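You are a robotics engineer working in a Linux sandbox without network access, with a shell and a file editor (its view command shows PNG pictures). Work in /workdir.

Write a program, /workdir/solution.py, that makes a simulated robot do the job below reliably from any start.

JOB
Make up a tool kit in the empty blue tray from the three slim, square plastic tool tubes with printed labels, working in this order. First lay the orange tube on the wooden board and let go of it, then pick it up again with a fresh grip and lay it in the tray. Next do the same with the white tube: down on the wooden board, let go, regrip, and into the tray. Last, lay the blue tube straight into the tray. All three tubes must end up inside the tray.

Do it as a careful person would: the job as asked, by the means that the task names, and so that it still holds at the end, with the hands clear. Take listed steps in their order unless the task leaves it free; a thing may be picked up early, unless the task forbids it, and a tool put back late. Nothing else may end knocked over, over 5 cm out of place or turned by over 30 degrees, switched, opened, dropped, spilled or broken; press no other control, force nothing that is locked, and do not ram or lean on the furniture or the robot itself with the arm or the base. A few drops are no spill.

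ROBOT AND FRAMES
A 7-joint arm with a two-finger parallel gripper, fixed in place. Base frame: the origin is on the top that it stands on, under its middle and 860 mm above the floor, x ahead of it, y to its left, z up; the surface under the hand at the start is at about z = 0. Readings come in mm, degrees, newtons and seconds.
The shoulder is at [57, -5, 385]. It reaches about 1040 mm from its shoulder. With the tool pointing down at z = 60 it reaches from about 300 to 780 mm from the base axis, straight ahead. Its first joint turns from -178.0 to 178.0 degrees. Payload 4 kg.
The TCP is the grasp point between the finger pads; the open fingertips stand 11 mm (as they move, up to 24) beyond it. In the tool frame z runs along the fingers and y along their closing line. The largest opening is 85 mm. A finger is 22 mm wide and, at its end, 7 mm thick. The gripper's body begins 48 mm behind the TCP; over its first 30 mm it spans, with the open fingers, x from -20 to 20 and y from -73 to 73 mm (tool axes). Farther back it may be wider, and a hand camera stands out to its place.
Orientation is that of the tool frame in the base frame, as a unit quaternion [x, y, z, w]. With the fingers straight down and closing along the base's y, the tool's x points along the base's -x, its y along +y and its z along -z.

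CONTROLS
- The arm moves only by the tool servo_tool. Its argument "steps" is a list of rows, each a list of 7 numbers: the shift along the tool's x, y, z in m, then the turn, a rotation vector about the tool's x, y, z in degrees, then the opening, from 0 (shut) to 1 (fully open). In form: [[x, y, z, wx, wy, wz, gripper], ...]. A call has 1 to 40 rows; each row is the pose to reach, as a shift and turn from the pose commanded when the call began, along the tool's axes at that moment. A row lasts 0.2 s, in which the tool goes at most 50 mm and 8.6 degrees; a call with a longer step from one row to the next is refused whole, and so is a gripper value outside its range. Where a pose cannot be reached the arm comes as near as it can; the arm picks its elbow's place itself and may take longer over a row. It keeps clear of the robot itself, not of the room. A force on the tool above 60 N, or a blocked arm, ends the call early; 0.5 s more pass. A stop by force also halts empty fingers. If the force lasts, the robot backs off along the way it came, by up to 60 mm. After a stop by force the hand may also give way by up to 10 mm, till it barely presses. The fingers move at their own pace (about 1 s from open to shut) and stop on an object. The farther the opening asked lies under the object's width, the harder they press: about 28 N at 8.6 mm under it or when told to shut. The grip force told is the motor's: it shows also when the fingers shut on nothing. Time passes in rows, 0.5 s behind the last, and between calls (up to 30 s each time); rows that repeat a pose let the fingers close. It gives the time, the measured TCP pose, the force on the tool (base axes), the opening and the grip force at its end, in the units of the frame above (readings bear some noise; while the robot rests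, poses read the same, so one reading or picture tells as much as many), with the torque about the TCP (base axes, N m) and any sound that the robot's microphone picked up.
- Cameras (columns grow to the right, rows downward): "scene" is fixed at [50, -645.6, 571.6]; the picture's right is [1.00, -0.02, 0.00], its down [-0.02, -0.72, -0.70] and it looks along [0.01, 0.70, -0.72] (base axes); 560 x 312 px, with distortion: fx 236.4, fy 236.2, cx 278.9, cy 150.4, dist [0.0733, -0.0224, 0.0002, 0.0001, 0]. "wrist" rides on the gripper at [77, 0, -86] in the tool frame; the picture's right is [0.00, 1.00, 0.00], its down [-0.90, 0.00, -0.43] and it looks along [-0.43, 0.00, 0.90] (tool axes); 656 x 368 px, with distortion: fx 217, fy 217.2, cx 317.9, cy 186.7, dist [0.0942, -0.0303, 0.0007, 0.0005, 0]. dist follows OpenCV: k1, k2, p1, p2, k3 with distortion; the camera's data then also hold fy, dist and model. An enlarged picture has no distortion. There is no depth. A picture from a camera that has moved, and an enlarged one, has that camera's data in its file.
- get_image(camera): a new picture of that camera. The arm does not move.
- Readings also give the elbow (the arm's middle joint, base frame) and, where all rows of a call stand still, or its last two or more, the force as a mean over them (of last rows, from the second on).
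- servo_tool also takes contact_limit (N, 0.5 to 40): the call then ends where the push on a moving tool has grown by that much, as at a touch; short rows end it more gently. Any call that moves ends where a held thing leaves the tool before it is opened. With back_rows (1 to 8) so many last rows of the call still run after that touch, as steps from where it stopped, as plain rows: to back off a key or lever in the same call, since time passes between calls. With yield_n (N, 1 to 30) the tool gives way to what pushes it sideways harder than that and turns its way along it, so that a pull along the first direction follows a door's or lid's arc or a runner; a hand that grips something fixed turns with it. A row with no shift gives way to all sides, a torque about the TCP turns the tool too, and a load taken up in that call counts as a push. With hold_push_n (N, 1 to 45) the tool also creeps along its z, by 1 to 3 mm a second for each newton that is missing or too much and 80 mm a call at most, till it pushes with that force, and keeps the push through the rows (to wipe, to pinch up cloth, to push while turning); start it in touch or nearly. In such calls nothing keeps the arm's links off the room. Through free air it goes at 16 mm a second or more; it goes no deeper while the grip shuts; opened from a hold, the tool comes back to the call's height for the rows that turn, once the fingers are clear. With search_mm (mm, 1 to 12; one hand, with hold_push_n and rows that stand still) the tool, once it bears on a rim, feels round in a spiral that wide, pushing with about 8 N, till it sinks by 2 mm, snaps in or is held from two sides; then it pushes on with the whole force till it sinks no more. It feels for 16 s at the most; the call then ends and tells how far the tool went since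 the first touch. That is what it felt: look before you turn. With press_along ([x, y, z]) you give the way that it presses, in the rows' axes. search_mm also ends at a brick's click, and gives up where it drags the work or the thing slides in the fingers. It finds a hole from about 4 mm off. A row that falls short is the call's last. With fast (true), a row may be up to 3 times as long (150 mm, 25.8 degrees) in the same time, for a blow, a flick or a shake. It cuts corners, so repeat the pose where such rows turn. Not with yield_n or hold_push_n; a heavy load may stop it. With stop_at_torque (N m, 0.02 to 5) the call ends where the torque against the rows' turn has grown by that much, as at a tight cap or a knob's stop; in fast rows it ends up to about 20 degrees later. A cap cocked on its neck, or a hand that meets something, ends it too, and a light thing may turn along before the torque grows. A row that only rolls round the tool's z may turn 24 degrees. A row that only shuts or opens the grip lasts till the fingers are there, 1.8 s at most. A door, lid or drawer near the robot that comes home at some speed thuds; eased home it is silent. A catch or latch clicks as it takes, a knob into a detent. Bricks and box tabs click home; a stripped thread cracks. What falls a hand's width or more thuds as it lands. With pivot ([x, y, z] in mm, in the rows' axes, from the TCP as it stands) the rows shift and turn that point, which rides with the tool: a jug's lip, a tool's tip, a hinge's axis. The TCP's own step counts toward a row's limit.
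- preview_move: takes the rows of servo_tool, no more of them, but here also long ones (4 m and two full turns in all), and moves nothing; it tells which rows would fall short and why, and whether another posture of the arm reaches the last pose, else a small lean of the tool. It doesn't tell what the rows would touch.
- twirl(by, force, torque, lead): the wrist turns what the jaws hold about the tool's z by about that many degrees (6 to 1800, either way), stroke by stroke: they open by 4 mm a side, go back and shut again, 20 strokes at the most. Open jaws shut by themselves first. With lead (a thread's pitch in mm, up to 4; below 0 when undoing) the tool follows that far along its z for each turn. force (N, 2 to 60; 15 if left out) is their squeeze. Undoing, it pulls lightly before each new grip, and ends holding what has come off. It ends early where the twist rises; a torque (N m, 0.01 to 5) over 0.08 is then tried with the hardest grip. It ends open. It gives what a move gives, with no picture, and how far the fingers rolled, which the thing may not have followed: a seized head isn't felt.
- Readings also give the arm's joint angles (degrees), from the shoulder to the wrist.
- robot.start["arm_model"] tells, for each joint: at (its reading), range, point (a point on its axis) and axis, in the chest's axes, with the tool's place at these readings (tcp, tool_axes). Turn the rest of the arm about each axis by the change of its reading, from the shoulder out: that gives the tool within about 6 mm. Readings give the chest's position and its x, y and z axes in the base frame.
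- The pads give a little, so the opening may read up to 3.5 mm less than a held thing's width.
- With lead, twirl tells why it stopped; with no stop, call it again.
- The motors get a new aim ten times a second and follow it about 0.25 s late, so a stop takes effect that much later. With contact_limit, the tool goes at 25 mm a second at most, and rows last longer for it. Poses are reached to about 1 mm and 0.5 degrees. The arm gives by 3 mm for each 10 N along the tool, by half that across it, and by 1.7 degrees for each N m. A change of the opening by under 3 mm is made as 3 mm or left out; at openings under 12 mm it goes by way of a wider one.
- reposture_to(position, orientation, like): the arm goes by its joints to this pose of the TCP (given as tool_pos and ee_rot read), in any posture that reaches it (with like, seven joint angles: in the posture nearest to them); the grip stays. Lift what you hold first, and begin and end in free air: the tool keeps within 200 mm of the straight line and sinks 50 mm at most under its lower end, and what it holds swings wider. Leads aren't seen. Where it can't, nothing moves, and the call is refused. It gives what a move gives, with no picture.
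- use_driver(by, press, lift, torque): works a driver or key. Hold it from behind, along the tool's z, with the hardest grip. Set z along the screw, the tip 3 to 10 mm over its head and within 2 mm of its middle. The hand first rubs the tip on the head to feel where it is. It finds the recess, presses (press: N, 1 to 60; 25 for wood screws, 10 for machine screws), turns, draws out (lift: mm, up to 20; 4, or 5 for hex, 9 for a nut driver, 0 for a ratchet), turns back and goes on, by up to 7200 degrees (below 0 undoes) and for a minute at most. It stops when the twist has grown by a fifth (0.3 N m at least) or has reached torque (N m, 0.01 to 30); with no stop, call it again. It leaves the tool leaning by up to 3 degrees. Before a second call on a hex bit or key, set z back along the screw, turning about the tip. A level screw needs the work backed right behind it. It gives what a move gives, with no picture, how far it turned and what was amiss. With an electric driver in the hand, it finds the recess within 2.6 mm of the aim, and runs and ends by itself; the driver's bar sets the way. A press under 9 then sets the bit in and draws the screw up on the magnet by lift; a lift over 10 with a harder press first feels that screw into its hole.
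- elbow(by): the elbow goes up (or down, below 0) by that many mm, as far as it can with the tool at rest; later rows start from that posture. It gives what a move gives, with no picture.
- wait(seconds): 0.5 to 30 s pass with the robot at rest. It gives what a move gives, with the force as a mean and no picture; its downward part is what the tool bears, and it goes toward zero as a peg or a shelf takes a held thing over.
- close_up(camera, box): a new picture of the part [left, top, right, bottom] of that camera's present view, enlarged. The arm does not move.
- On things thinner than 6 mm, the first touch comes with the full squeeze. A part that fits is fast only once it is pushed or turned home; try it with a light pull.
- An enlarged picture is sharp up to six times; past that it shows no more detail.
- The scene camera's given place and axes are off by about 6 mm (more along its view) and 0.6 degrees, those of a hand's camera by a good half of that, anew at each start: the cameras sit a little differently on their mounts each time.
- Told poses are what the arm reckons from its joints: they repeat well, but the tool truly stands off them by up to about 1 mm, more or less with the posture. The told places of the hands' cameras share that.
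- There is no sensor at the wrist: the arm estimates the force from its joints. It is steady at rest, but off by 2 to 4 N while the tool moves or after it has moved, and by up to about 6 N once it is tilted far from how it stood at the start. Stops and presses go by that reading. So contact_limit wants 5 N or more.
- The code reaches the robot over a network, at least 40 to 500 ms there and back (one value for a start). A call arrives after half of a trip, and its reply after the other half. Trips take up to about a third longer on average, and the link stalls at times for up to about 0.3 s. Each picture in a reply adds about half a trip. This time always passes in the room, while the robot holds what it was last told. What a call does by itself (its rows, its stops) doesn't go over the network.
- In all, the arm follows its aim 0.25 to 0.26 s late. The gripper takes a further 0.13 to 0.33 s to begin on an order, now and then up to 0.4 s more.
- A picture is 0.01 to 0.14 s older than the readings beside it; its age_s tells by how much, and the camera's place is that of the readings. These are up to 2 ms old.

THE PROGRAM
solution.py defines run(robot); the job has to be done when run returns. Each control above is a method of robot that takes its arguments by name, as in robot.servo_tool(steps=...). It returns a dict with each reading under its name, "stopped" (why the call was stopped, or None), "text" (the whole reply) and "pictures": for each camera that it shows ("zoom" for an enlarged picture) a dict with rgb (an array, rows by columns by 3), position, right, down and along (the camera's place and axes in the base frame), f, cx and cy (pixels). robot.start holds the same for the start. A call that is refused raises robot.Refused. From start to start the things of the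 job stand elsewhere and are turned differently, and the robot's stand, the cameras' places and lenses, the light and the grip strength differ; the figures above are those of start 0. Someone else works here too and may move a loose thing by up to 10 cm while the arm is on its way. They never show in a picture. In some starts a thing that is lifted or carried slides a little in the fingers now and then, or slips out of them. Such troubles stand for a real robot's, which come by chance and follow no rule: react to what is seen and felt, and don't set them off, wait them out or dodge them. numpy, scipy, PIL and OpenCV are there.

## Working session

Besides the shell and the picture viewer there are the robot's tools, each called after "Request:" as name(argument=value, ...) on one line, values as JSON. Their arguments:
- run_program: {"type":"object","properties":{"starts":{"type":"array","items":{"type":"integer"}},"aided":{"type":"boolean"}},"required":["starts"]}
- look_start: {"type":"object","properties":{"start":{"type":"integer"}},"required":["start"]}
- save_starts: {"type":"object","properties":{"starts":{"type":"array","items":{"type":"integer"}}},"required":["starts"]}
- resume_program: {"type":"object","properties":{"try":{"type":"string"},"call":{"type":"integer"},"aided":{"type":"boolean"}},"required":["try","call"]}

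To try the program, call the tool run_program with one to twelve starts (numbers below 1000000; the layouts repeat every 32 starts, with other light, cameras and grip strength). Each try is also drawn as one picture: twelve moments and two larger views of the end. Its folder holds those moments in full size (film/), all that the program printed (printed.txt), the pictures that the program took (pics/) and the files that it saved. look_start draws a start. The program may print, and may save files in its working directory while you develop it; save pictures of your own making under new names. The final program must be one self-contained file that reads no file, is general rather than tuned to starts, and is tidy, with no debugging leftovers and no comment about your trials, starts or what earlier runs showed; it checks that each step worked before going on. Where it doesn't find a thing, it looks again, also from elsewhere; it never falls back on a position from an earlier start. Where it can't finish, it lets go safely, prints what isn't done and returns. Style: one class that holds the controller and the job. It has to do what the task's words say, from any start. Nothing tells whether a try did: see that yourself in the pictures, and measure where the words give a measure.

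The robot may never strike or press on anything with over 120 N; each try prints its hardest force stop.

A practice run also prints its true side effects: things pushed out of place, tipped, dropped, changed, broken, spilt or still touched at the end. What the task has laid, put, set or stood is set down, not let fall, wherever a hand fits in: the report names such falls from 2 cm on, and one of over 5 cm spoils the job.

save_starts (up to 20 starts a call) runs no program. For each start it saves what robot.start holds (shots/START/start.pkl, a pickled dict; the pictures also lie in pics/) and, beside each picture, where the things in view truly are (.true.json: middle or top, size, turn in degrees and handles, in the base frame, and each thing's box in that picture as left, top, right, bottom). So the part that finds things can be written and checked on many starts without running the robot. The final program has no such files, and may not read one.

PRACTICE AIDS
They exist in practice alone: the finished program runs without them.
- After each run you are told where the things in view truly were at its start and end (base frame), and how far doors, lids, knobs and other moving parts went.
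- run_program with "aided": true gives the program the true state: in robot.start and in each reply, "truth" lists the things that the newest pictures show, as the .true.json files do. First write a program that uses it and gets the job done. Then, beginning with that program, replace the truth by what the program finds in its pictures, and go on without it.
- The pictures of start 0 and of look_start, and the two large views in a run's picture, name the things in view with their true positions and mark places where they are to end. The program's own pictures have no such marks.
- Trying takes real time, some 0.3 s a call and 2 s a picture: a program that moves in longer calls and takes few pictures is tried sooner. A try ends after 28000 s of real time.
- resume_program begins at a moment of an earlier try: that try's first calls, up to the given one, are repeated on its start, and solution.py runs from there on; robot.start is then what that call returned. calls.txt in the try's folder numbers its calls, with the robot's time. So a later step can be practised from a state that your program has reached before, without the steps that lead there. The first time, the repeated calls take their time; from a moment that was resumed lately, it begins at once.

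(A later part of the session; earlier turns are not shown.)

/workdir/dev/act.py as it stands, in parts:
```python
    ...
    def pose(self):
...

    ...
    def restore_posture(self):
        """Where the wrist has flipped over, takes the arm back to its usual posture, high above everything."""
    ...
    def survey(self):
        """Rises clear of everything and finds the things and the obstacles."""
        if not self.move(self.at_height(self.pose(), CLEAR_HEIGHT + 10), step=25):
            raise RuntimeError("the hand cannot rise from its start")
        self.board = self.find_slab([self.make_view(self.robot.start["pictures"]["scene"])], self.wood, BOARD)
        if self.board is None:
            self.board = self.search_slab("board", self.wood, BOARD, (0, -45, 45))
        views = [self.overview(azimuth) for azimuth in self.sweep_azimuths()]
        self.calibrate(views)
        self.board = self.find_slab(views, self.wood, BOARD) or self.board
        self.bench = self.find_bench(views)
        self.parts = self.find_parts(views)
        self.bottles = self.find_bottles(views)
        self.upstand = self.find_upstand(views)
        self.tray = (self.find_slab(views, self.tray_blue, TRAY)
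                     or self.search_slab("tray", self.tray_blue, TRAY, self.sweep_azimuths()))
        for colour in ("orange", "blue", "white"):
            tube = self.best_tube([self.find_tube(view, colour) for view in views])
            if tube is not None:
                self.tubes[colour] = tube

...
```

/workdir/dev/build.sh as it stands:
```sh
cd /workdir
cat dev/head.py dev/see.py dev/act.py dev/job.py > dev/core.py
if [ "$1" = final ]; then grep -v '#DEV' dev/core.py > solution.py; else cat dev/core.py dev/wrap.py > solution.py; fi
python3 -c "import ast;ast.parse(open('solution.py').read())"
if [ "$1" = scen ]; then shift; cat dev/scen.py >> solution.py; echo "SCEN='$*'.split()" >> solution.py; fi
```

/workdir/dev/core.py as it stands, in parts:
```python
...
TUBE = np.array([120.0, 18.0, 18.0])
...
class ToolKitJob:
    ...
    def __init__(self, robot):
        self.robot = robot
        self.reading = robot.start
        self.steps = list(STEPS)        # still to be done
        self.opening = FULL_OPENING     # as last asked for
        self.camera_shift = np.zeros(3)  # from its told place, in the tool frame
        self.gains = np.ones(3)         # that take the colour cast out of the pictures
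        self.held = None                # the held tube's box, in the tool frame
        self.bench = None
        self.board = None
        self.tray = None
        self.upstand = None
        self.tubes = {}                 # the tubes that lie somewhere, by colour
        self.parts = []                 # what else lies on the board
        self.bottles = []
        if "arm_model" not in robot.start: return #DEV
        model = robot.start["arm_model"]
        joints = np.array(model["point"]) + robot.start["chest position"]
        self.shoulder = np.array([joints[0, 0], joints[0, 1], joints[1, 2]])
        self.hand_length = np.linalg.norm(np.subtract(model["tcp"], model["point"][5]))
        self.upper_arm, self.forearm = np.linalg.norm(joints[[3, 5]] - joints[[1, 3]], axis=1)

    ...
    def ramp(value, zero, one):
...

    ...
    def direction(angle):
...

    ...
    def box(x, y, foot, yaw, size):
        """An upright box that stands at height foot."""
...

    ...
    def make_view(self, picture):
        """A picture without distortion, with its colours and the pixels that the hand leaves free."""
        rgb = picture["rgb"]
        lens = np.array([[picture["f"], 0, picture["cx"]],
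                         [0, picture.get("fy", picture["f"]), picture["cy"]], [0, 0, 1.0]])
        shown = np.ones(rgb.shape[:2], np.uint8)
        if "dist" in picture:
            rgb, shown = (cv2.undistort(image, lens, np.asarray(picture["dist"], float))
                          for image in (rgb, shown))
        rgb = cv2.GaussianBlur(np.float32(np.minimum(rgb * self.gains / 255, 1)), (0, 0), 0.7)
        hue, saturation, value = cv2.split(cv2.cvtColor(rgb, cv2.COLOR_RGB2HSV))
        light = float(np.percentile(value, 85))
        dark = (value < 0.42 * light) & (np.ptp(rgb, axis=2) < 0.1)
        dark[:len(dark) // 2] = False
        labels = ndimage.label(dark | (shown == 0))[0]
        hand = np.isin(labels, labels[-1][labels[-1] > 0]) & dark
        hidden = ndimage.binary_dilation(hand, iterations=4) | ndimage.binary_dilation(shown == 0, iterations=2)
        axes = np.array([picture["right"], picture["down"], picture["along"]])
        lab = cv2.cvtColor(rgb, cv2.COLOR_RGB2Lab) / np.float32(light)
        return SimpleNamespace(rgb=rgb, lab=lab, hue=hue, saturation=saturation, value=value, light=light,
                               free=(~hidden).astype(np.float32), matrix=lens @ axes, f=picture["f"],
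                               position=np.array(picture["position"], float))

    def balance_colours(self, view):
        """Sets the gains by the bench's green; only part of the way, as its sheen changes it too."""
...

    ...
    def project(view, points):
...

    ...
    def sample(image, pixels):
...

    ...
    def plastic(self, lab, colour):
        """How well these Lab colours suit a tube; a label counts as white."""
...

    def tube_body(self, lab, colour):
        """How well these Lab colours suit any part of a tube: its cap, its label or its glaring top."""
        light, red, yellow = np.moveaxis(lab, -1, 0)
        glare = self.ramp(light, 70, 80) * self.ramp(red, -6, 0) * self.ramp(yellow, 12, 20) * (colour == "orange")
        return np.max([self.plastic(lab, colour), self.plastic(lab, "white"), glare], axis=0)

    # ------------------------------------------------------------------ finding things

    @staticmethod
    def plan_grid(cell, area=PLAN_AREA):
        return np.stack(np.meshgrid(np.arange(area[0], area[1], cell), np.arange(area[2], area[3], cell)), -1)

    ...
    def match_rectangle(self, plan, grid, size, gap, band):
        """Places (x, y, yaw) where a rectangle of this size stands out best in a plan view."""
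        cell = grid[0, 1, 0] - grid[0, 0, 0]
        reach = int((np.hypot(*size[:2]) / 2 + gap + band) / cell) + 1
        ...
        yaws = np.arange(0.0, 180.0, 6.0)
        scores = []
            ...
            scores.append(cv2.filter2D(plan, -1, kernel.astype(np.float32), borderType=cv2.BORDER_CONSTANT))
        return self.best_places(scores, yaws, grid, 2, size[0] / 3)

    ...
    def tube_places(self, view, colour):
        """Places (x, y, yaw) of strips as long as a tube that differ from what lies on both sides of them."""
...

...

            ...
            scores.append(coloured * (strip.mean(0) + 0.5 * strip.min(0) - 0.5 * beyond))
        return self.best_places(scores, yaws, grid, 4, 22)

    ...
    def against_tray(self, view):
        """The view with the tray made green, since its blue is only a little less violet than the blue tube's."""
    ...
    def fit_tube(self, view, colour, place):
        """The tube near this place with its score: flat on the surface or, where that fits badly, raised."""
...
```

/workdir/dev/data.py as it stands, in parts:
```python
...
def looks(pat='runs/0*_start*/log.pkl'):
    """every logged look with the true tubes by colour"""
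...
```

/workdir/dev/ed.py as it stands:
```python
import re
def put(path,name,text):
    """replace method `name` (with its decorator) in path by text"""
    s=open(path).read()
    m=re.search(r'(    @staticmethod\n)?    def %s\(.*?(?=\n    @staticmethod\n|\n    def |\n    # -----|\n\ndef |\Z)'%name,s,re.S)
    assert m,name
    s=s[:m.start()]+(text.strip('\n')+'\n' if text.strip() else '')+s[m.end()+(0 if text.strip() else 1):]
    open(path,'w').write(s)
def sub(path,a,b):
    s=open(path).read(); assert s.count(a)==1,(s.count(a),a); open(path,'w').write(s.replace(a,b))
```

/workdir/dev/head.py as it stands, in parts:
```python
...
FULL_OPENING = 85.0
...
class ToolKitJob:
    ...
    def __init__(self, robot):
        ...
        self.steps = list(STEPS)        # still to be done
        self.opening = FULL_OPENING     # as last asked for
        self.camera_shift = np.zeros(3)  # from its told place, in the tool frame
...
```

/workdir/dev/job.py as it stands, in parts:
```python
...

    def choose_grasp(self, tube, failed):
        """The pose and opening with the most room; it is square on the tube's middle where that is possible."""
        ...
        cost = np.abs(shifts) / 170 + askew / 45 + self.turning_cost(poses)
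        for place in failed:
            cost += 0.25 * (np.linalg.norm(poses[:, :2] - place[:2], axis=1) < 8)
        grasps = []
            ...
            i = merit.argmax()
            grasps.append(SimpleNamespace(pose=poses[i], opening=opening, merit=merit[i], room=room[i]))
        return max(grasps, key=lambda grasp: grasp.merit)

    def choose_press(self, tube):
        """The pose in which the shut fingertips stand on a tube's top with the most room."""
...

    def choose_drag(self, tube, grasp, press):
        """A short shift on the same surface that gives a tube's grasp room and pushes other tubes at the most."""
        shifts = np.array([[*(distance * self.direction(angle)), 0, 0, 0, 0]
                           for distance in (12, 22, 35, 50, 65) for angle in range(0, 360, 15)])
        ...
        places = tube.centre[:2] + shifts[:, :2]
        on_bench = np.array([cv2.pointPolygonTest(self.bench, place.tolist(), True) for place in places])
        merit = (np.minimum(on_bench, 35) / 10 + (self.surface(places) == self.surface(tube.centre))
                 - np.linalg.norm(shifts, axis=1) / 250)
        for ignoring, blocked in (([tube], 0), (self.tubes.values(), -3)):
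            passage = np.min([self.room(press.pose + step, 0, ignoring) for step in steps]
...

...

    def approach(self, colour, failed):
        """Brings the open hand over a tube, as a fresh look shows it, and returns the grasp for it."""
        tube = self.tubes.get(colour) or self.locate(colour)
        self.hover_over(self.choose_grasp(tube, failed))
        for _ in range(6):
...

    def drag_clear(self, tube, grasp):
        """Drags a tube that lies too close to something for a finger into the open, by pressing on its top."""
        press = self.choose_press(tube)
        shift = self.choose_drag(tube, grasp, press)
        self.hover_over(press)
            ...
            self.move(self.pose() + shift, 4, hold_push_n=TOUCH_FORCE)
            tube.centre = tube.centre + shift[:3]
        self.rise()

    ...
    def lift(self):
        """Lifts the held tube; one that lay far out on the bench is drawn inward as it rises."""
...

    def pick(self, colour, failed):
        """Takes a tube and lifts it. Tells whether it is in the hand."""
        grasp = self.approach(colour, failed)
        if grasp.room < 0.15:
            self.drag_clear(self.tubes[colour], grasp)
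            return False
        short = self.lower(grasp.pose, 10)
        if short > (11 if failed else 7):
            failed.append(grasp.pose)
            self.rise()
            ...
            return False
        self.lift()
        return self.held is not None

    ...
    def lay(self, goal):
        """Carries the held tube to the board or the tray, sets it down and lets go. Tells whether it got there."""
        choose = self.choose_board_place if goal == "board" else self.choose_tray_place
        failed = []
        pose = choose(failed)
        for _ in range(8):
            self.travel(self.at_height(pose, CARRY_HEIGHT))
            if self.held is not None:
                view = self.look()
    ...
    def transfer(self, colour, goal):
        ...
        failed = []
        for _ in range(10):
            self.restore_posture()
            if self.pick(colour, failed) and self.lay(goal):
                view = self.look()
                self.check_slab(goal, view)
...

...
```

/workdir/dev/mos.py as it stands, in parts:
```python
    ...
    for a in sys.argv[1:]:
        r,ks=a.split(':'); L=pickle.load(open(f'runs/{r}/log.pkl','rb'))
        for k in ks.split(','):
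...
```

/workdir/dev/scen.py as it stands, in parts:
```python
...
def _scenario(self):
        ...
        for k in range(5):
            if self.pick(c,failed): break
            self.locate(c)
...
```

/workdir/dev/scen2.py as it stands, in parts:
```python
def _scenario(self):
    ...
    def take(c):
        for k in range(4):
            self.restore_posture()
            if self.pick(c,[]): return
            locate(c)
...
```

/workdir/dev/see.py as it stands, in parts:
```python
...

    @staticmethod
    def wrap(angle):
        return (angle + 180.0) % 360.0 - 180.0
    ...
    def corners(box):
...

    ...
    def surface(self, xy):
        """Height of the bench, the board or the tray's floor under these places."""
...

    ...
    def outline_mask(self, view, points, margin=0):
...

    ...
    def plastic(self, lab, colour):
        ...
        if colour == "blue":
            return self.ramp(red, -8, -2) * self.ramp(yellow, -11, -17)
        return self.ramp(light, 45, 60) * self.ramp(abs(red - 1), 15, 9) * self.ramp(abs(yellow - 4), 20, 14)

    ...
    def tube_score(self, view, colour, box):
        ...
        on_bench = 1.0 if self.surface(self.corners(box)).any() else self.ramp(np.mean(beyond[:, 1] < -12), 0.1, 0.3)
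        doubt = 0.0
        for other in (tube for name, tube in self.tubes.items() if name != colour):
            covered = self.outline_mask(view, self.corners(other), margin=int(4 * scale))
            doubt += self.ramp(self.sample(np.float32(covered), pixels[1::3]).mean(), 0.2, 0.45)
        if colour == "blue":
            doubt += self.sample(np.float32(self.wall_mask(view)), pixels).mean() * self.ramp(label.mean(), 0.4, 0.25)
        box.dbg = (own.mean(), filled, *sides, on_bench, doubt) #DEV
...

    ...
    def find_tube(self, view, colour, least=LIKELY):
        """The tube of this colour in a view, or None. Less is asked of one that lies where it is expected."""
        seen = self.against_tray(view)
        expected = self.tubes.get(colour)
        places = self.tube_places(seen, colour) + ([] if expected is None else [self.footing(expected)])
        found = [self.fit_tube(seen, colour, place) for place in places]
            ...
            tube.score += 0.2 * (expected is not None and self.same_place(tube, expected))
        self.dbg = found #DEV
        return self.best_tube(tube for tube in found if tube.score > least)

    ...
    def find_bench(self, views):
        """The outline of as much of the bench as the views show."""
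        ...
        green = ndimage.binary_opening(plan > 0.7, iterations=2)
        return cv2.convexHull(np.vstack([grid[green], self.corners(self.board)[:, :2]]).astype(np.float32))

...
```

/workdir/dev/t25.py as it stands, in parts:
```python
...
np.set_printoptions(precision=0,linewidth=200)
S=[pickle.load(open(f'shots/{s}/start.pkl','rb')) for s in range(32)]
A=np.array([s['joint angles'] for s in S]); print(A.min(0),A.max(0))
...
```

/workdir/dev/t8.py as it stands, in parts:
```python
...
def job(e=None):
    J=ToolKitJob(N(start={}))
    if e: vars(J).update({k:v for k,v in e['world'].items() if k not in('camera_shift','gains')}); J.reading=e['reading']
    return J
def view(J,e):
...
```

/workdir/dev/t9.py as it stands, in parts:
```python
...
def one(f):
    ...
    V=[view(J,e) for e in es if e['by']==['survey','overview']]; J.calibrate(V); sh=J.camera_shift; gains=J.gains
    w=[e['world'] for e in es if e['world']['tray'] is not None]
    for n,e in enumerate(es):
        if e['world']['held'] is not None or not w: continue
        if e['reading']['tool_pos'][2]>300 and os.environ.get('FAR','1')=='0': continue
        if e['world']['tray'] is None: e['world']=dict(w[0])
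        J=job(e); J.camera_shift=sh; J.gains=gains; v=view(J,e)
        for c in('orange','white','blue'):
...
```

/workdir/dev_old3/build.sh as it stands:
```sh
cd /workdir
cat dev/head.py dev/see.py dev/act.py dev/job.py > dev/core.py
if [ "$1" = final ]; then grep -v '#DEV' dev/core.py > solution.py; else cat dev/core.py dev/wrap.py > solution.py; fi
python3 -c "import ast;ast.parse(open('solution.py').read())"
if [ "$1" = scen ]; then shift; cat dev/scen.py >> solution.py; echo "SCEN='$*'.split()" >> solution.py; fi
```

View /workdir/dev/v.png

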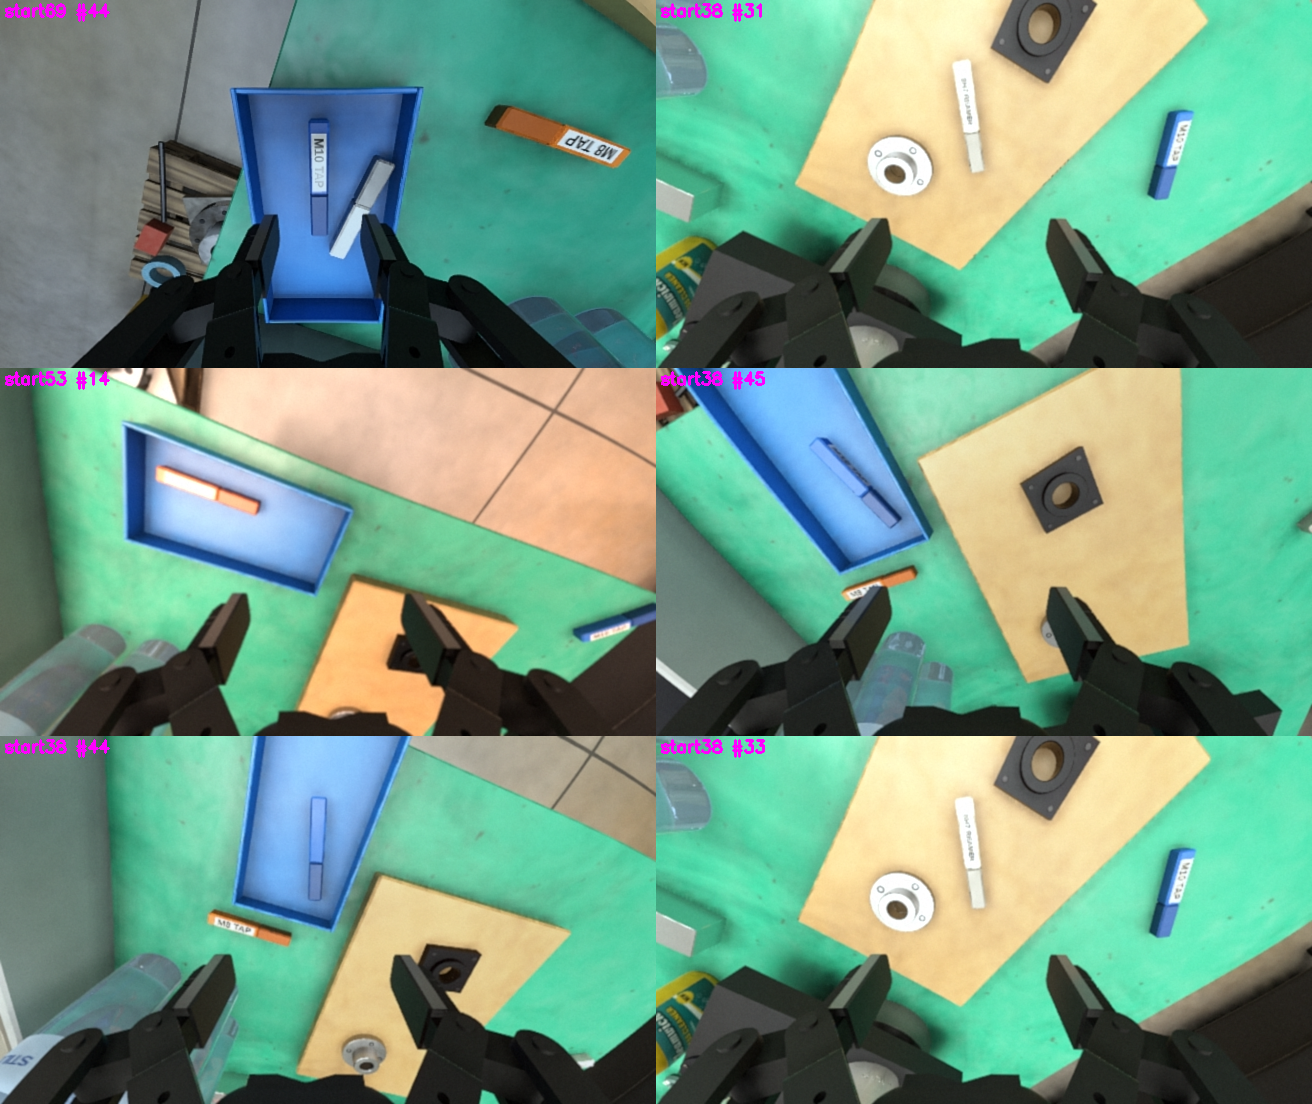

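```bash
cd /workdir; cat > dev/t26.py <<'EOF'
import sys; sys.path.insert(0,'dev')
from t8 import *
np.set_printoptions(precision=2,linewidth=200)
for a in sys.argv[1:]:
    r,k,c=a.split(':'); es=list(data.looks(f'runs/{r}/log.pkl')); e=[x for x in es if x['id'].endswith(':'+k)][0]
    J=job(e); J.gains=e['world']['gains']; J.camera_shift=e['world']['camera_shift']; v=view(J,e); t=e['tubes'][c]
    J.tubes={k:b for k,b in J.tubes.items() if k!=c}
    s=J.against_tray(v); print('==',a,t['centre'],t['yaw'],'light %.2f'%v.light,J.gains); print(' places',[p.round().tolist() for p in J.tube_places(s,c)])
    b=J.fit_tube(s,c,np.array([*t['centre'][:2],t['yaw']])); print(' fit',b.centre,'%.2f'%b.score,np.array(getattr(b,'dbg',[0])))
    b=J.box(*t['centre'][:2],t['centre'][2]-9,t['yaw'],TUBE)
    for y in(0,1.1): print(' ',*[str(x.round().astype(int).tolist()).replace(' ','') for x in J.sample(s.lab,J.project(v,b.centre+(np.array([[x,y,.3] for x in np.linspace(-.6,.6,13)])*TUBE)@b.axes.T))])
EOF
python3 dev/t26.py 018_start38:31:white 017_start69:44:blue 017_start53:14:orange 017_start38:45:blue 015_start40:9:orange
```

```text
== 018_start38:31:white [400.0, 81.0, 39.0] -132.0 light 0.96 [0.99 1.   1.02]
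 places [[431.0, -338.0, 174.0], [479.0, -338.0, 174.0], [455.0, -338.0, 174.0], [506.0, -338.0, 174.0]]
 fit [402.46  80.94  39.  ] 0.80 [1.   1.   0.79 0.79 0.85 0.86 1.   0.  ]
  [99,-3,25] [103,-1,1] [103,0,0] [98,-2,-1] [94,-2,0] [86,-2,2] [97,-1,-1] [94,-3,4] [97,-3,4] [98,-3,4] [98,-3,4] [85,1,21] [88,4,34]
  [99,-3,25] [95,0,27] [91,2,28] [89,2,28] [90,2,28] [86,3,29] [87,4,29] [86,3,30] [87,3,28] [87,3,28] [87,2,28] [87,3,29] [92,1,31]
== 017_start69:44:blue [655.0, 335.0, 13.0] 115.0 light 0.62 [1.08 1.   0.96]
 places [[654.0, 339.0, 120.0], [573.0, 501.0, 24.0], [666.0, 315.0, 108.0], [639.0, 381.0, 108.0]]
 fit [652.68 341.63  13.  ] 0.52 [0.48 0.98 0.29 0.93 0.98 0.91 1.   0.  ]
  [56,-34,-40] [33,-30,-45] [68,9,-43] [71,0,-4] [137,-1,-5] [142,-2,-7] [131,-2,-7] [57,15,-57] [78,9,-46] [77,11,-50] [79,11,-53] [77,12,-58] [96,-36,-69]
  [64,-34,-46] [65,-32,-54] [65,-33,-52] [74,-33,-56] [77,-34,-55] [80,-34,-53] [85,-35,-52] [86,-35,-54] [85,-35,-55] [75,-35,-49] [63,-35,-45] [49,-35,-39] [132,-1,-8]
== 017_start53:14:orange [655.0, 355.0, 13.0] -90.0 light 0.92 [0.93 1.   1.05]
 places [[663.0, 358.0, 90.0], [654.0, 337.0, 96.0], [657.0, 382.0, 96.0], [660.0, 313.0, 102.0]]
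 fit [652.62 356.09  13.  ] 0.00 [0]
  [35,-29,-36] [84,6,6] [107,-6,-3] [107,-6,-3] [107,-6,-3] [107,-6,-2] [107,-6,-2] [87,11,32] [91,5,26] [91,6,27] [89,8,28] [51,19,4] [87,-41,-33]
  [33,-32,-34] [68,-38,-35] [81,-26,-31] [82,-19,-28] [86,-12,-28] [86,2,-29] [86,1,-28] [84,0,-28] [85,-26,-29] [85,-15,-27] [84,-18,-29] [85,-27,-30] [89,-41,-29]
== 017_start38:45:blue [598.0, 312.0, 13.0] -163.0 light 0.89 [0.99 1.   1.02]
 places [[606.0, 308.0, 12.0], [570.0, 404.0, 0.0], [594.0, 401.0, 12.0], [618.0, 401.0, 12.0]]
 fit [597.88 310.55  13.  ] 0.34 [0.44 0.47 0.91 0.88 0.95 0.59 1.   0.  ]
  [86,-47,-41] [78,-6,-50] [83,-24,-46] [84,-39,-44] [85,-39,-43] [84,-38,-45] [84,-38,-44] [57,8,-43] [72,6,-37] [72,-1,-36] [73,5,-36] [57,-26,-40] [74,-39,-41]
  [88,-49,-38] [87,-46,-40] [72,-39,-46] [66,-40,-42] [65,-39,-41] [62,-39,-39] [62,-39,-39] [62,-39,-38] [59,-39,-34] [62,-39,-36] [59,-40,-32] [61,-39,-34] [71,-39,-38]
== 015_start40:9:orange [569.0, 319.0, 9.0] 132.0 light 0.79 [1.03 1.   0.99]
 places [[579.0, 326.0, 120.0], [294.0, 779.0, 162.0], [405.0, 803.0, 168.0], [321.0, 794.0, 18.0]]
 fit [567.07 318.61   9.  ] 0.97 [0.53 1.   0.97 0.98 0.97 0.98 1.   0.  ]
  [86,-45,10] [83,-4,32] [114,3,6] [94,2,4] [117,2,4] [89,2,3] [116,3,3] [65,40,52] [70,38,48] [69,38,48] [71,39,50] [56,24,39] [67,-34,8]
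  [91,-45,10] [87,-45,10] [82,-45,10] [80,-43,9] [77,-41,9] [68,-35,9] [80,9,36] [66,9,31] [52,9,28] [35,7,23] [28,4,20] [32,-2,19] [35,-7,18]
```

```bash
cd /workdir; cat > /tmp/e7.py <<'EOF'
import sys; sys.path.insert(0,'dev')
from ed import put, sub
put('dev/see.py','best_places','''
    def best_places(self, scores, yaws, grid, number, apart):
        """The highest peaks (x, y, yaw) of the scores; one in line with a higher one counts for less."""
        best, turn = np.max(scores, 0), np.argmax(scores, 0)
        places = []
        while len(places) < number and best.max() > 0.2:
            at = np.unravel_index(best.argmax(), best.shape)
            places.append(np.array([*grid[at], yaws[turn[at]]]))
            best[np.abs((grid - grid[at]) @ self.direction(yaws[turn[at]] + 90)) < 10] *= 0.7
            best[np.linalg.norm(grid - grid[at], axis=-1) < apart] = 0
        return places
''')
sub('dev/see.py','grid, 4, 22)','grid, 5, 22)')
sub('dev/see.py','''        rgb = cv2.GaussianBlur(np.float32(np.minimum(rgb * self.gains / 255, 1)), (0, 0), 0.7)
''','''        balanced = np.maximum(rgb * self.gains / 255, self.ramp(np.float32(rgb), 155, 255))     # glare stays white
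        rgb = cv2.GaussianBlur(np.float32(np.minimum(balanced, 1)), (0, 0), 0.7)
''')
put('dev/see.py','tube_body','''
    def tube_body(self, lab, colour):
        """How well these Lab colours suit any part of a tube: its cap, its label or its paler sleeve."""
        light, red, yellow = np.moveaxis(lab, -1, 0)
        sleeve = 0.0
        if colour == "orange":
            sleeve = self.ramp(light, 70, 80) * self.ramp(red, -6, 0) * self.ramp(yellow, 12, 20)
        elif colour == "blue":
            sleeve = 0.7 * self.ramp(light, 60, 70) * self.ramp(yellow, -20, -30)
        return np.maximum(np.maximum(self.plastic(lab, colour), self.plastic(lab, "white")), sleeve)
''')
EOF
cp dev/core.py /tmp/core_before.py; python3 /tmp/e7.py; sh dev/build.sh; FAR=0 timeout 575 python3 dev/t9.py '01[78]_*' '015_*' '009_*' | cut -c1-170
```

```text
ROLLED orange [0.86, 0.91, 0.91, 0.95, 0.96, 0.97, 0.97, 0.97, 0.97, 0.97, 0.97, 0.98, 0.98, 0.98]
ROLLED white [0.69, 0.75, 0.76, 0.76, 0.77, 0.77, 0.77, 0.77, 0.78, 0.78, 0.78, 0.78, 0.79, 0.8]
ROLLED blue [0.6, 0.79, 0.89, 0.94, 0.98, 0.98, 0.99, 0.99, 0.99, 0.99]
near orange 236 true [0.48 0.67 0.76 0.97] false [0.36 0.61 0.78]
near white 188 true [0.   0.71 0.77 0.85] false [0.28 0.5  0.72]
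near blue 155 true [0.48 0.77 0.87 0.96] false [0.37 0.59 0.79]
T 009_36:23 white 0.00  [586. 359.  13.]
T 015_40:18 orange 0.48 [0.5  1.   0.99 0.98 0.98 0.94 1.   1.  ] [444. 112.   9.]
T 015_38:16 blue 0.48 [0.52 1.   0.97 0.96 0.98 0.98 1.   1.  ] [ 526. -157.    9.]
T 015_38:15 blue 0.48 [0.52 1.   0.98 0.98 0.99 0.96 1.   1.  ] [ 526. -157.    9.]
T 015_44:9 blue 0.48 [0.52 1.   0.98 0.98 0.97 0.98 1.   1.  ] [ 528. -173.    9.]
T 015_44:11 orange 0.49 [0.52 1.   0.97 0.98 0.97 0.98 1.   1.  ] [ 519. -166.    9.]
T 015_40:11 orange 0.49 [0.51 1.   0.98 0.99 0.99 0.99 1.   1.  ] [605. 321.   9.]
T 017_38:45 blue 0.60 [0.44 0.84 0.88 0.91 0.59 0.95 1.   0.  ] [598. 312.  13.]
T 009_32:11 orange 0.61 [0.47 1.   0.79 0.81 0.71 0.52 1.   0.  ] [349.  42.  39.]
F 009_32:23 orange 0.61 [0.34 0.92 0.9  0.73 0.61 0.61 1.   0.  ] [764. 555.   9.] [599. 470.  13.] -1.00
F 017_69:20 white 0.55 [0.71 0.89 0.84 0.73 0.99 0.48 1.   0.  ] [739. 434.   9.] [ 413. -339.    9.] -1.00
F 009_36:23 blue 0.55 [0.31 0.81 0.66 0.95 0.82 0.61 1.   0.04] [564. 375.  13.] [581. 358.  31.] 0.48
F 018_38:56 white 0.54 [0.93 0.95 0.82 0.81 0.62 0.47 1.   0.  ] [749. 477.   9.] [ 284. -289.    9.] -1.00
F 017_53:33 white 0.53 [0.91 0.94 0.54 0.83 0.56 0.51 1.   0.  ] [328.  -1.  39.] [ 327. -276.    9.] 0.00
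F 018_69:59 white 0.51 [0.76 0.96 0.79 0.69 0.43 0.59 1.   0.  ] [783. 462.   9.] [ 449. -335.    9.] -1.00
F 015_44:30 blue 0.50 [0.5  0.78 0.68 0.69 0.98 0.97 1.   0.31] [590. 345.  13.] [ 524. -186.    9.] -1.00
F 017_66:25 blue 0.49 [0.63 1.   0.86 0.71 0.61 0.93 1.   0.35] [589. 526.  38.] [ 582. -296.    9.] -1.00
F 018_69:64 orange 0.49 [0.29 0.76 0.77 0.99 0.53 0.76 1.   0.  ] [755. 445.   9.] [430. 238.   9.] 0.35
```

```bash
cd /workdir; cat > /tmp/e8.py <<'EOF'
import sys; sys.path.insert(0,'dev')
from ed import put, sub
sub('dev/see.py','''        doubt = 0.0
        for other in (tube for name, tube in self.tubes.items() if name != colour):
            covered = self.outline_mask(view, self.corners(other), margin=int(4 * scale))
            doubt += self.ramp(self.sample(np.float32(covered), pixels[1::3]).mean(), 0.2, 0.45)
        if colour == "blue":
''','''        doubt = self.ramp(self.bench_inset(box.centre), -10, -30)
        if colour == "white":
            for other in (tube for name, tube in self.tubes.items() if name != colour):
                covered = self.outline_mask(view, self.corners(other), margin=int(4 * scale))
                doubt += self.ramp(self.sample(np.float32(covered), pixels[1::3]).mean(), 0.2, 0.45)
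        elif colour == "blue":
''')
sub('dev/see.py','''    @staticmethod
    def same_place(''','''    def bench_inset(self, place):
        return cv2.pointPolygonTest(self.bench, place[:2].tolist(), True)

    @staticmethod
    def same_place(''')
sub('dev/job.py','''        on_bench = np.array([cv2.pointPolygonTest(self.bench, place.tolist(), True) for place in places])
        merit = (np.minimum(on_bench, 35) / 10 + (self.surface(places) == self.surface(tube.centre))
                 - np.linalg.norm(shifts, axis=1) / 250)
''','''        merit = (np.minimum([self.bench_inset(place) for place in places], 35) / 10
                 + (self.surface(places) == self.surface(tube.centre)) - np.linalg.norm(shifts, axis=1) / 250)
''')
sub('dev/t9.py',"    w=[e['world'] for e in es if e['world']['tray'] is not None]\n","    w=[e['world'] for e in es if e['world']['tray'] is not None]\n    if w: J.board=w[0]['board']; bench=J.find_bench(V)\n")
sub('dev/t9.py',"J.gains=gains; v=view","J.gains=gains; J.bench=bench; v=view")
EOF
python3 /tmp/e8.py; sh dev/build.sh; FAR=0 CAST=0.06 timeout 575 python3 dev/t9.py '01[78]_*' '015_*' '009_*' | cut -c1-170
```

```text
ROLLED orange [0.88, 0.9, 0.91, 0.95, 0.96, 0.96, 0.97, 0.97, 0.97, 0.97, 0.97, 0.98, 0.98, 0.98]
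ROLLED white [-1.0, -1.0, 0.69, 0.75, 0.76, 0.76, 0.77, 0.77, 0.77, 0.78, 0.78, 0.78, 0.78, 0.78]
ROLLED blue [0.59, 0.83, 0.85, 0.89, 0.9, 0.94, 0.99, 0.99, 0.99, 0.99]
near orange 236 true [0.   0.67 0.75 0.97] false [0.36 0.59 0.76]
near white 187 true [-1.    0.7   0.75  0.83] false [0.23 0.43 0.72]
near blue 155 true [-1.    0.79  0.89  0.96] false [0.43 0.7  0.99]
T 009_53:25 blue -1.00  [650. 255.  13.]
T 017_69:42 white -1.00  [605. 348.  13.]
T 017_69:43 white -1.00  [605. 348.  13.]
T 009_36:23 white 0.00  [586. 359.  13.]
T 017_53:14 orange 0.00  [655. 355.  13.]
T 017_69:30 white 0.00  [632. 428.  13.]
T 017_69:31 white 0.00  [632. 428.  13.]
T 009_32:23 blue 0.44 [0.46 1.   0.87 0.89 0.89 0.98 1.   1.  ] [653. 477.  13.]
T 009_32:13 orange 0.50 [0.47 1.   1.   1.   0.99 1.   1.   1.  ] [599. 470.  13.]
F 017_69:30 blue 0.99 [0.45 1.   0.98 0.99 1.   0.99 1.   0.  ] [631. 428.  13.] [ 555. -239.    9.] -1.00
F 017_69:42 blue 0.95 [0.58 1.   0.98 0.93 0.98 0.99 1.   0.  ] [602. 349.  13.] [655. 335.  13.] 0.82
F 017_69:31 blue 0.93 [0.39 0.98 1.   0.92 1.   0.96 1.   0.  ] [630. 427.  13.] [ 555. -239.    9.] -1.00
F 017_69:43 blue 0.93 [0.58 1.   0.98 0.98 1.   0.89 1.   0.  ] [603. 348.  13.] [655. 335.  13.] 0.88
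F 009_36:23 blue 0.90 [0.47 1.   0.92 0.9  0.88 0.96 1.   0.  ] [567. 357.  13.] [581. 358.  31.] -1.00
F 017_69:44 blue 0.86 [0.53 0.99 0.99 0.96 0.81 0.93 1.   0.  ] [604. 350.  13.] [655. 335.  13.] 0.82
F 017_66:14 blue 0.76 [0.5  0.95 0.86 0.97 0.88 0.91 1.   0.  ] [636. 335.  55.] [ 582. -296.    9.] -1.00
F 009_53:25 blue 0.65 [0.47 0.85 0.85 0.95 0.88 0.85 1.   0.  ] [654. 239.  25.] [650. 255.  13.] -1.00
F 018_66:18 blue 0.64 [0.62 1.   0.73 0.54 0.98 0.77 1.   0.  ] [622. 358.  13.] [ 582. -296.    9.] -1.00
```

```bash
cd /workdir; cat > dev/t27.py <<'EOF'
import sys; sys.path.insert(0,'dev')
from t8 import *
import glob
np.set_printoptions(precision=2,linewidth=200)
A={}
for f in sorted(glob.glob('runs/009*/log.pkl')+glob.glob('runs/01[0578]*/log.pkl')):
    es=list(data.looks(f)); J=job(); J.balance_colours(J.make_view(dict(es[0]['pic'],rgb=cv2.imread(f[:-7]+'pics/000_wrist.png')[...,::-1]))); gains=J.gains; rows={}
    for e in es:
        if e['world']['held'] is not None or e['reading']['tool_pos'][2]>300 or e['world']['tray'] is None: continue
        J=job(e); J.gains=gains; J.camera_shift=e['world'].get('camera_shift',np.zeros(3)); v=view(J,e)
        for c,t in e['tubes'].items():
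            if c=='orange' or t['tilt']%90 or np.linalg.norm(np.array(t['centre'])[:2]-v.position[:2])>170: continue
            b=J.box(*t['centre'][:2],t['centre'][2]-9,t['yaw'],TUBE)
            px=J.project(v,b.centre+(np.array([[x,0,.5] for x in(.2,.25,.3,.35)])*TUBE)@b.axes.T)
            if J.sample(v.free,px).min()<1: continue
            lab=np.median(J.sample(v.lab,px),0); rows.setdefault(c,[]).append([*lab,lab[2]/lab[0]])
    print(f[5:-8],gains,*[f'{c} n{len(r)} L{np.min(r,0)[0]:.0f}..{np.max(r,0)[0]:.0f} b{np.min(r,0)[2]:.0f}..{np.max(r,0)[2]:.0f} r{np.min(r,0)[3]:.2f}..{np.max(r,0)[3]:.2f}' for c,r in sorted(rows.items())])
EOF
python3 dev/t27.py
```

```text
009_start32 [0.99 1.   1.01] blue n2 L57..70 b-40..-35 r-0.70..-0.50 white n4 L90..101 b3..6 r0.03..0.06
009_start33 [1.08 1.   0.98] blue n2 L53..62 b-47..-44 r-0.85..-0.76 white n10 L70..105 b1..2 r0.01..0.02
009_start34 [1.02 1.   0.97] blue n2 L58..65 b-51..-45 r-0.78..-0.77 white n5 L89..117 b0..2 r0.00..0.02
009_start36 [0.98 1.   1.04] blue n2 L64..75 b-34..-34 r-0.53..-0.46 white n5 L79..104 b-8..10 r-0.10..0.11
009_start37 [1.   1.   1.01] blue n2 L61..64 b-43..-40 r-0.71..-0.62 white n4 L69..92 b4..6 r0.05..0.07
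009_start38 [0.99 1.   1.02] blue n3 L60..69 b-38..-30 r-0.63..-0.44 white n6 L85..102 b0..5 r0.00..0.06
009_start40 [1.03 1.   0.99] blue n2 L65..71 b-46..-40 r-0.65..-0.62 white n5 L89..99 b3..4 r0.03..0.04
009_start42 [1.04 1.   0.99] blue n2 L59..62 b-53..-40 r-0.86..-0.68 white n4 L86..109 b1..2 r0.01..0.02
009_start44 [0.98 1.   1.01] blue n2 L50..56 b-36..-35 r-0.70..-0.64 white n5 L75..114 b2..5 r0.02..0.06
009_start48 [1.   1.   1.01] blue n3 L48..76 b-46..-39 r-0.86..-0.52 white n4 L79..96 b4..6 r0.05..0.06
009_start53 [0.93 1.   1.05] blue n2 L55..62 b-28..-23 r-0.46..-0.42 white n4 L91..113 b9..11 r0.08..0.12
009_start55 [0.97 1.   1.01] blue n4 L61..82 b-43..-34 r-0.72..-0.48 white n5 L95..119 b3..6 r0.03..0.05
010_start33 [1.08 1.   0.98] blue n3 L53..63 b-51..-43 r-0.82..-0.72 white n5 L76..111 b1..2 r0.01..0.02
010_start36 [0.98 1.   1.04] blue n3 L62..69 b-35..-33 r-0.57..-0.47 white n5 L87..105 b6..10 r0.05..0.11
010_start40 [1.03 1.   0.99] blue n3 L65..72 b-46..-40 r-0.68..-0.61 white n8 L84..114 b2..4 r0.02..0.04
010_start55 [0.97 1.   1.01] blue n3 L67..82 b-39..-34 r-0.51..-0.44 white n6 L85..117 b4..5 r0.04..0.06
010_start66 [0.99 1.   0.97] blue n3 L55..84 b-46..-35 r-0.79..-0.44 white n6 L82..109 b-1..1 r-0.00..0.01
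010_start69 [1.08 1.   0.96] white n6 L63..103 b-3..-1 r-0.03..-0.01
015_start38 [0.99 1.   1.02] blue n2 L67..69 b-35..-33 r-0.52..-0.49
015_start40 [1.03 1.   0.99] blue n6 L56..63 b-44..-38 r-0.73..-0.69 white n3 L90..92 b3..4 r0.04..0.04
015_start44 [0.98 1.   1.01] blue n10 L50..70 b-50..-29 r-0.94..-0.43 white n4 L88..97 b4..5 r0.04..0.06
015_start48 [1.   1.   1.01] blue n3 L59..66 b-48..-43 r-0.81..-0.65 white n3 L86..91 b6..6 r0.06..0.07
017_start38 [0.99 1.   1.02] blue n13 L53..72 b-37..-31 r-0.69..-0.45 white n14 L92..109 b1..5 r0.01..0.06
017_start40 [1.03 1.   0.99] blue n9 L56..69 b-50..-32 r-0.77..-0.56 white n13 L90..115 b2..4 r0.02..0.04
017_start53 [0.93 1.   1.05] blue n9 L54..81 b-37..-24 r-0.59..-0.34 white n9 L92..116 b8..13 r0.08..0.13
017_start66 [0.99 1.   0.97] blue n9 L50..82 b-50..-39 r-0.84..-0.50 white n9 L88..112 b-0..1 r-0.00..0.01
017_start69 [1.08 1.   0.96] blue n9 L52..80 b-49..-40 r-0.92..-0.53 white n12 L72..126 b-4..-2 r-0.04..-0.02
018_start38 [0.99 1.   1.02] blue n15 L55..69 b-42..-32 r-0.77..-0.50 white n15 L90..110 b1..5 r0.01..0.06
018_start66 [0.99 1.   0.97] blue n13 L50..81 b-49..-39 r-0.82..-0.50 white n12 L89..119 b-3..1 r-0.02..0.01
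018_start69 [1.08 1.   0.96] blue n16 L47..82 b-49..-38 r-1.00..-0.51 white n18 L69..114 b-3..-1 r-0.03..-0.02
```

```bash
cd /workdir; cat > /tmp/e9.py <<'EOF'
import sys; sys.path.insert(0,'dev')
from ed import put, sub
sub('dev/see.py','self.ramp(yellow, -11, -17)','self.ramp(yellow, -14, -20)')
sub('dev/see.py','self.ramp(abs(yellow - 4), 20, 14)','self.ramp(abs(yellow - 2), 22, 16)')
sub('dev/see.py','sleeve = 0.7 *','sleeve = 0.6 *')
sub('dev/see.py','''        """The tube of this colour in a view, or None. Less is asked of one that lies where it is expected."""''','''        """The tube of this colour in a view, or None.

        Less is asked of one that lies where it is expected, and more where a grasp has failed.
        """''')
sub('dev/see.py','''        self.dbg = found #DEV''','''            tube.score -= 0.15 * sum(self.same_place(tube, grasp.tube) for grasp in self.failed_grasps)
        self.dbg = found #DEV''')
sub('dev/head.py','''        self.opening = FULL_OPENING ''','''        self.failed_grasps = []         # in the present step
        self.opening = FULL_OPENING ''')
s=open('dev/job.py').read()
for a,b in [('def choose_grasp(self, tube, failed)','def choose_grasp(self, tube)'),('choose_grasp(tube, failed)','choose_grasp(tube)'),
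 ('def approach(self, colour, failed)','def approach(self, colour)'),('self.approach(colour, failed)','self.approach(colour)'),
 ('def pick(self, colour, failed)','def pick(self, colour)'),('self.pick(colour, failed)','self.pick(colour)'),
 ('failed.append(grasp.pose)','self.failed_grasps.append(grasp)'),('(11 if failed else 7)','(11 if self.failed_grasps else 7)'),
 ('''        for place in failed:
            cost += 0.25 * (np.linalg.norm(poses[:, :2] - place[:2], axis=1) < 8)''','''        for grasp in self.failed_grasps:
            cost += 0.25 * (np.linalg.norm(poses[:, :2] - grasp.pose[:2], axis=1) < 8)'''),
 ('SimpleNamespace(pose=poses[i], opening=opening,','SimpleNamespace(tube=tube, pose=poses[i], opening=opening,'),
 ('''        failed = []
        for _ in range(10):
            self.restore_posture()
            if self.pick(colour) and self.lay(goal):
''','''        for _ in range(10):
            self.restore_posture()
            if self.pick(colour) and self.lay(goal):
'''),
 ('''        self.lift()
        return self.held is not None''','''        self.failed_grasps = []
        self.lift()
        return self.held is not None'''),
 ('''        self.restore_posture()
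        if self.tray is None:''','''        self.failed_grasps = []
        self.restore_posture()
        if self.tray is None:'''),
 ('def choose_drag(self, tube, grasp, press):','def choose_drag(self, grasp, press):'),
 ('''        shifts = np.array([[*(distance''','''        tube = grasp.tube
        shifts = np.array([[*(distance'''),
 ('def drag_clear(self, tube, grasp):','def drag_clear(self, grasp):'),('self.choose_press(tube)\n        shift = self.choose_drag(tube, grasp, press)','self.choose_press(grasp.tube)\n        shift = self.choose_drag(grasp, press)'),
 ('tube.centre = tube.centre + shift[:3]','grasp.tube.centre = grasp.tube.centre + shift[:3]'),('self.drag_clear(self.tubes[colour], grasp)','self.drag_clear(grasp)')]:
    assert a in s,a; s=s.replace(a,b)
open('dev/job.py','w').write(s)
sub('dev/head.py','# in the present step','# since the last one that held')
sub('dev/act.py','''        self.bench = self.find_bench(views)
''','')
sub('dev/act.py','''        for colour in ("orange", "blue", "white"):
            tube = self.best''','''        self.bench = self.find_bench(views)
        for colour in ("orange", "blue", "white"):
            tube = self.best''')
sub('dev/see.py','''        return cv2.convexHull(np.vstack([grid[green], self.corners(self.board)[:, :2]]).astype(np.float32))''','''        covered = np.vstack([self.corners(self.board), self.corners(self.tray)])
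        return cv2.convexHull(np.vstack([grid[green], covered[:, :2]]).astype(np.float32))''')
sub('dev/t9.py',"J.board=w[0]['board'];","J.board=w[0]['board']; J.tray=w[0]['tray'];")
for f in('dev/scen.py','dev/scen2.py','dev/t21.py'):
    s=open(f).read().replace('pick(c,failed)','pick(c)').replace('pick(c,[])','pick(c)').replace(',[])',')' if 't21' in f else ',[])'); open(f,'w').write(s)
EOF
python3 /tmp/e9.py; sh dev/build.sh; FAR=0 CAST=0.06 timeout 575 python3 dev/t9.py '01[78]_*' '015_*' '009_*' | cut -c1-170
```

```text
ROLLED orange [0.88, 0.9, 0.91, 0.95, 0.96, 0.96, 0.97, 0.97, 0.97, 0.97, 0.97, 0.98, 0.98, 0.98]
ROLLED white [-1.0, -1.0, 0.69, 0.75, 0.76, 0.76, 0.77, 0.77, 0.77, 0.78, 0.78, 0.78, 0.78, 0.78]
ROLLED blue [0.54, 0.8, 0.84, 0.89, 0.9, 0.94, 0.99, 0.99, 0.99, 0.99]
near orange 236 true [0.   0.68 0.77 0.97] false [0.36 0.59 0.77]
near white 187 true [-1.    0.71  0.76  0.84] false [0.26 0.48 0.74]
near blue 155 true [0.49 0.79 0.88 0.96] false [0.43 0.67 0.99]
T 017_69:42 white -1.00  [605. 348.  13.]
T 017_69:43 white -1.00  [605. 348.  13.]
T 009_36:23 white 0.00  [586. 359.  13.]
T 017_53:14 orange 0.00  [655. 355.  13.]
T 017_69:30 white 0.00  [632. 428.  13.]
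T 009_53:25 blue 0.49 [0.43 0.87 0.34 0.95 0.94 0.94 1.   0.  ] [650. 255.  13.]
T 017_38:45 blue 0.54 [0.32 0.74 0.9  0.93 0.61 0.96 1.   0.  ] [598. 312.  13.]
T 009_32:11 orange 0.61 [0.45 1.   0.79 0.78 0.7  0.52 1.   0.  ] [349.  42.  39.]
T 009_38:27 blue 0.62 [0.42 0.93 0.96 0.49 0.93 0.94 1.   0.  ] [595. 355.  13.]
F 017_69:30 blue 0.99 [0.43 1.   0.98 0.99 1.   0.99 1.   0.  ] [631. 428.  13.] [ 555. -239.    9.] -1.00
F 017_69:42 blue 0.95 [0.57 1.   0.98 0.93 0.98 0.99 1.   0.  ] [602. 349.  13.] [655. 335.  13.] 0.82
F 017_69:43 blue 0.90 [0.51 0.97 0.98 0.98 1.   0.89 1.   0.  ] [603. 348.  13.] [655. 335.  13.] 0.88
F 017_69:44 blue 0.86 [0.46 0.99 0.99 0.96 0.81 0.93 1.   0.  ] [604. 350.  13.] [655. 335.  13.] 0.82
F 017_66:14 blue 0.75 [0.47 0.94 0.86 0.97 0.88 0.91 1.   0.  ] [636. 335.  55.] [ 582. -296.    9.] -1.00
F 018_66:18 blue 0.65 [0.62 1.   0.73 0.54 0.98 0.77 1.   0.  ] [622. 358.  13.] [ 582. -296.    9.] -1.00
F 018_38:56 white 0.57 [0.9  0.95 0.86 0.99 0.85 0.43 1.   0.  ] [744. 476.   9.] [ 284. -289.    9.] -1.00
F 009_36:23 blue 0.56 [0.31 0.83 0.64 0.95 0.8  0.6  1.   0.  ] [566. 375.  13.] [581. 358.  31.] 0.48
F 017_69:20 white 0.56 [0.72 0.9  0.85 0.7  0.99 0.49 1.   0.  ] [738. 434.   9.] [ 413. -339.    9.] -1.00
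```

```bash
cd /workdir; cat > dev/t28.py <<'EOF'
import sys; sys.path.insert(0,'dev')
from t8 import *
np.set_printoptions(precision=2,linewidth=200)
f='runs/017_start69/log.pkl'; rng=np.random.default_rng(len(f)+sum(map(ord,f))); g=np.exp(rng.uniform(-1,1,3)*0.06); print(g)
es=list(data.looks(f)); J=job(); J.balance_colours(J.make_view(dict(es[0]['pic'],rgb=np.uint8(np.clip(cv2.imread(f[:-7]+'pics/000_wrist.png')[...,::-1]*g,0,255))))); gains=J.gains; print(gains)
for k in(30,42):
  for gg,gn in((g,gains),(1,es[k]['world']['gains'])):
    e=dict(es[k]); e['pic']=dict(e['pic'],rgb=np.uint8(np.clip(e['pic']['rgb']*gg,0,255))); J=job(e); J.gains=gn; J.camera_shift=e['world']['camera_shift']; v=view(J,e); t=e['tubes']['white']
    b=J.box(*t['centre'][:2],t['centre'][2]-9,t['yaw'],TUBE)
    print(v.light,*[str(x.round().astype(int).tolist()).replace(' ','') for x in J.sample(v.lab,J.project(v,b.centre+(np.array([[x,0,.3] for x in np.linspace(-.45,.45,9)])*TUBE)@b.axes.T))])
G=[]
for s in range(32):
    J=job(); J.balance_colours(J.make_view(pickle.load(open(f'shots/{s}/start.pkl','rb'))['pictures']['wrist'])); G.append(J.gains)
G=np.array(G); print(np.sort(G[:,2]/G[:,0]))
EOF
python3 dev/t28.py
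```

```text
[1.03 0.95 1.03]
[1.05 1.   0.92]
0.644010603427887 [142,9,-20] [125,6,-11] [114,5,-10] [109,6,-8] [101,5,-9] [103,6,-7] [105,6,-7] [99,6,-7] [97,6,-7]
0.6763255596160889 [140,-1,-12] [123,-2,-5] [113,-2,-5] [108,-1,-4] [100,-1,-5] [102,-1,-3] [104,-1,-3] [98,-1,-3] [96,-1,-3]
0.6362454295158386 [144,9,-20] [144,9,-20] [143,10,-21] [144,9,-20] [143,10,-21] [114,7,-8] [112,7,-8] [107,7,-8] [105,7,-8]
0.668159008026123 [142,-1,-12] [142,-2,-11] [141,-1,-12] [142,-2,-11] [141,0,-13] [113,0,-4] [110,-1,-3] [106,-1,-4] [104,0,-4]
[0.92 0.93 0.95 0.95 0.96 0.96 0.96 0.97 0.97 0.98 0.99 1.   1.   1.01 1.01 1.01 1.01 1.02 1.02 1.02 1.02 1.03 1.03 1.03 1.04 1.04 1.05 1.05 1.06 1.08 1.08 1.11]
```

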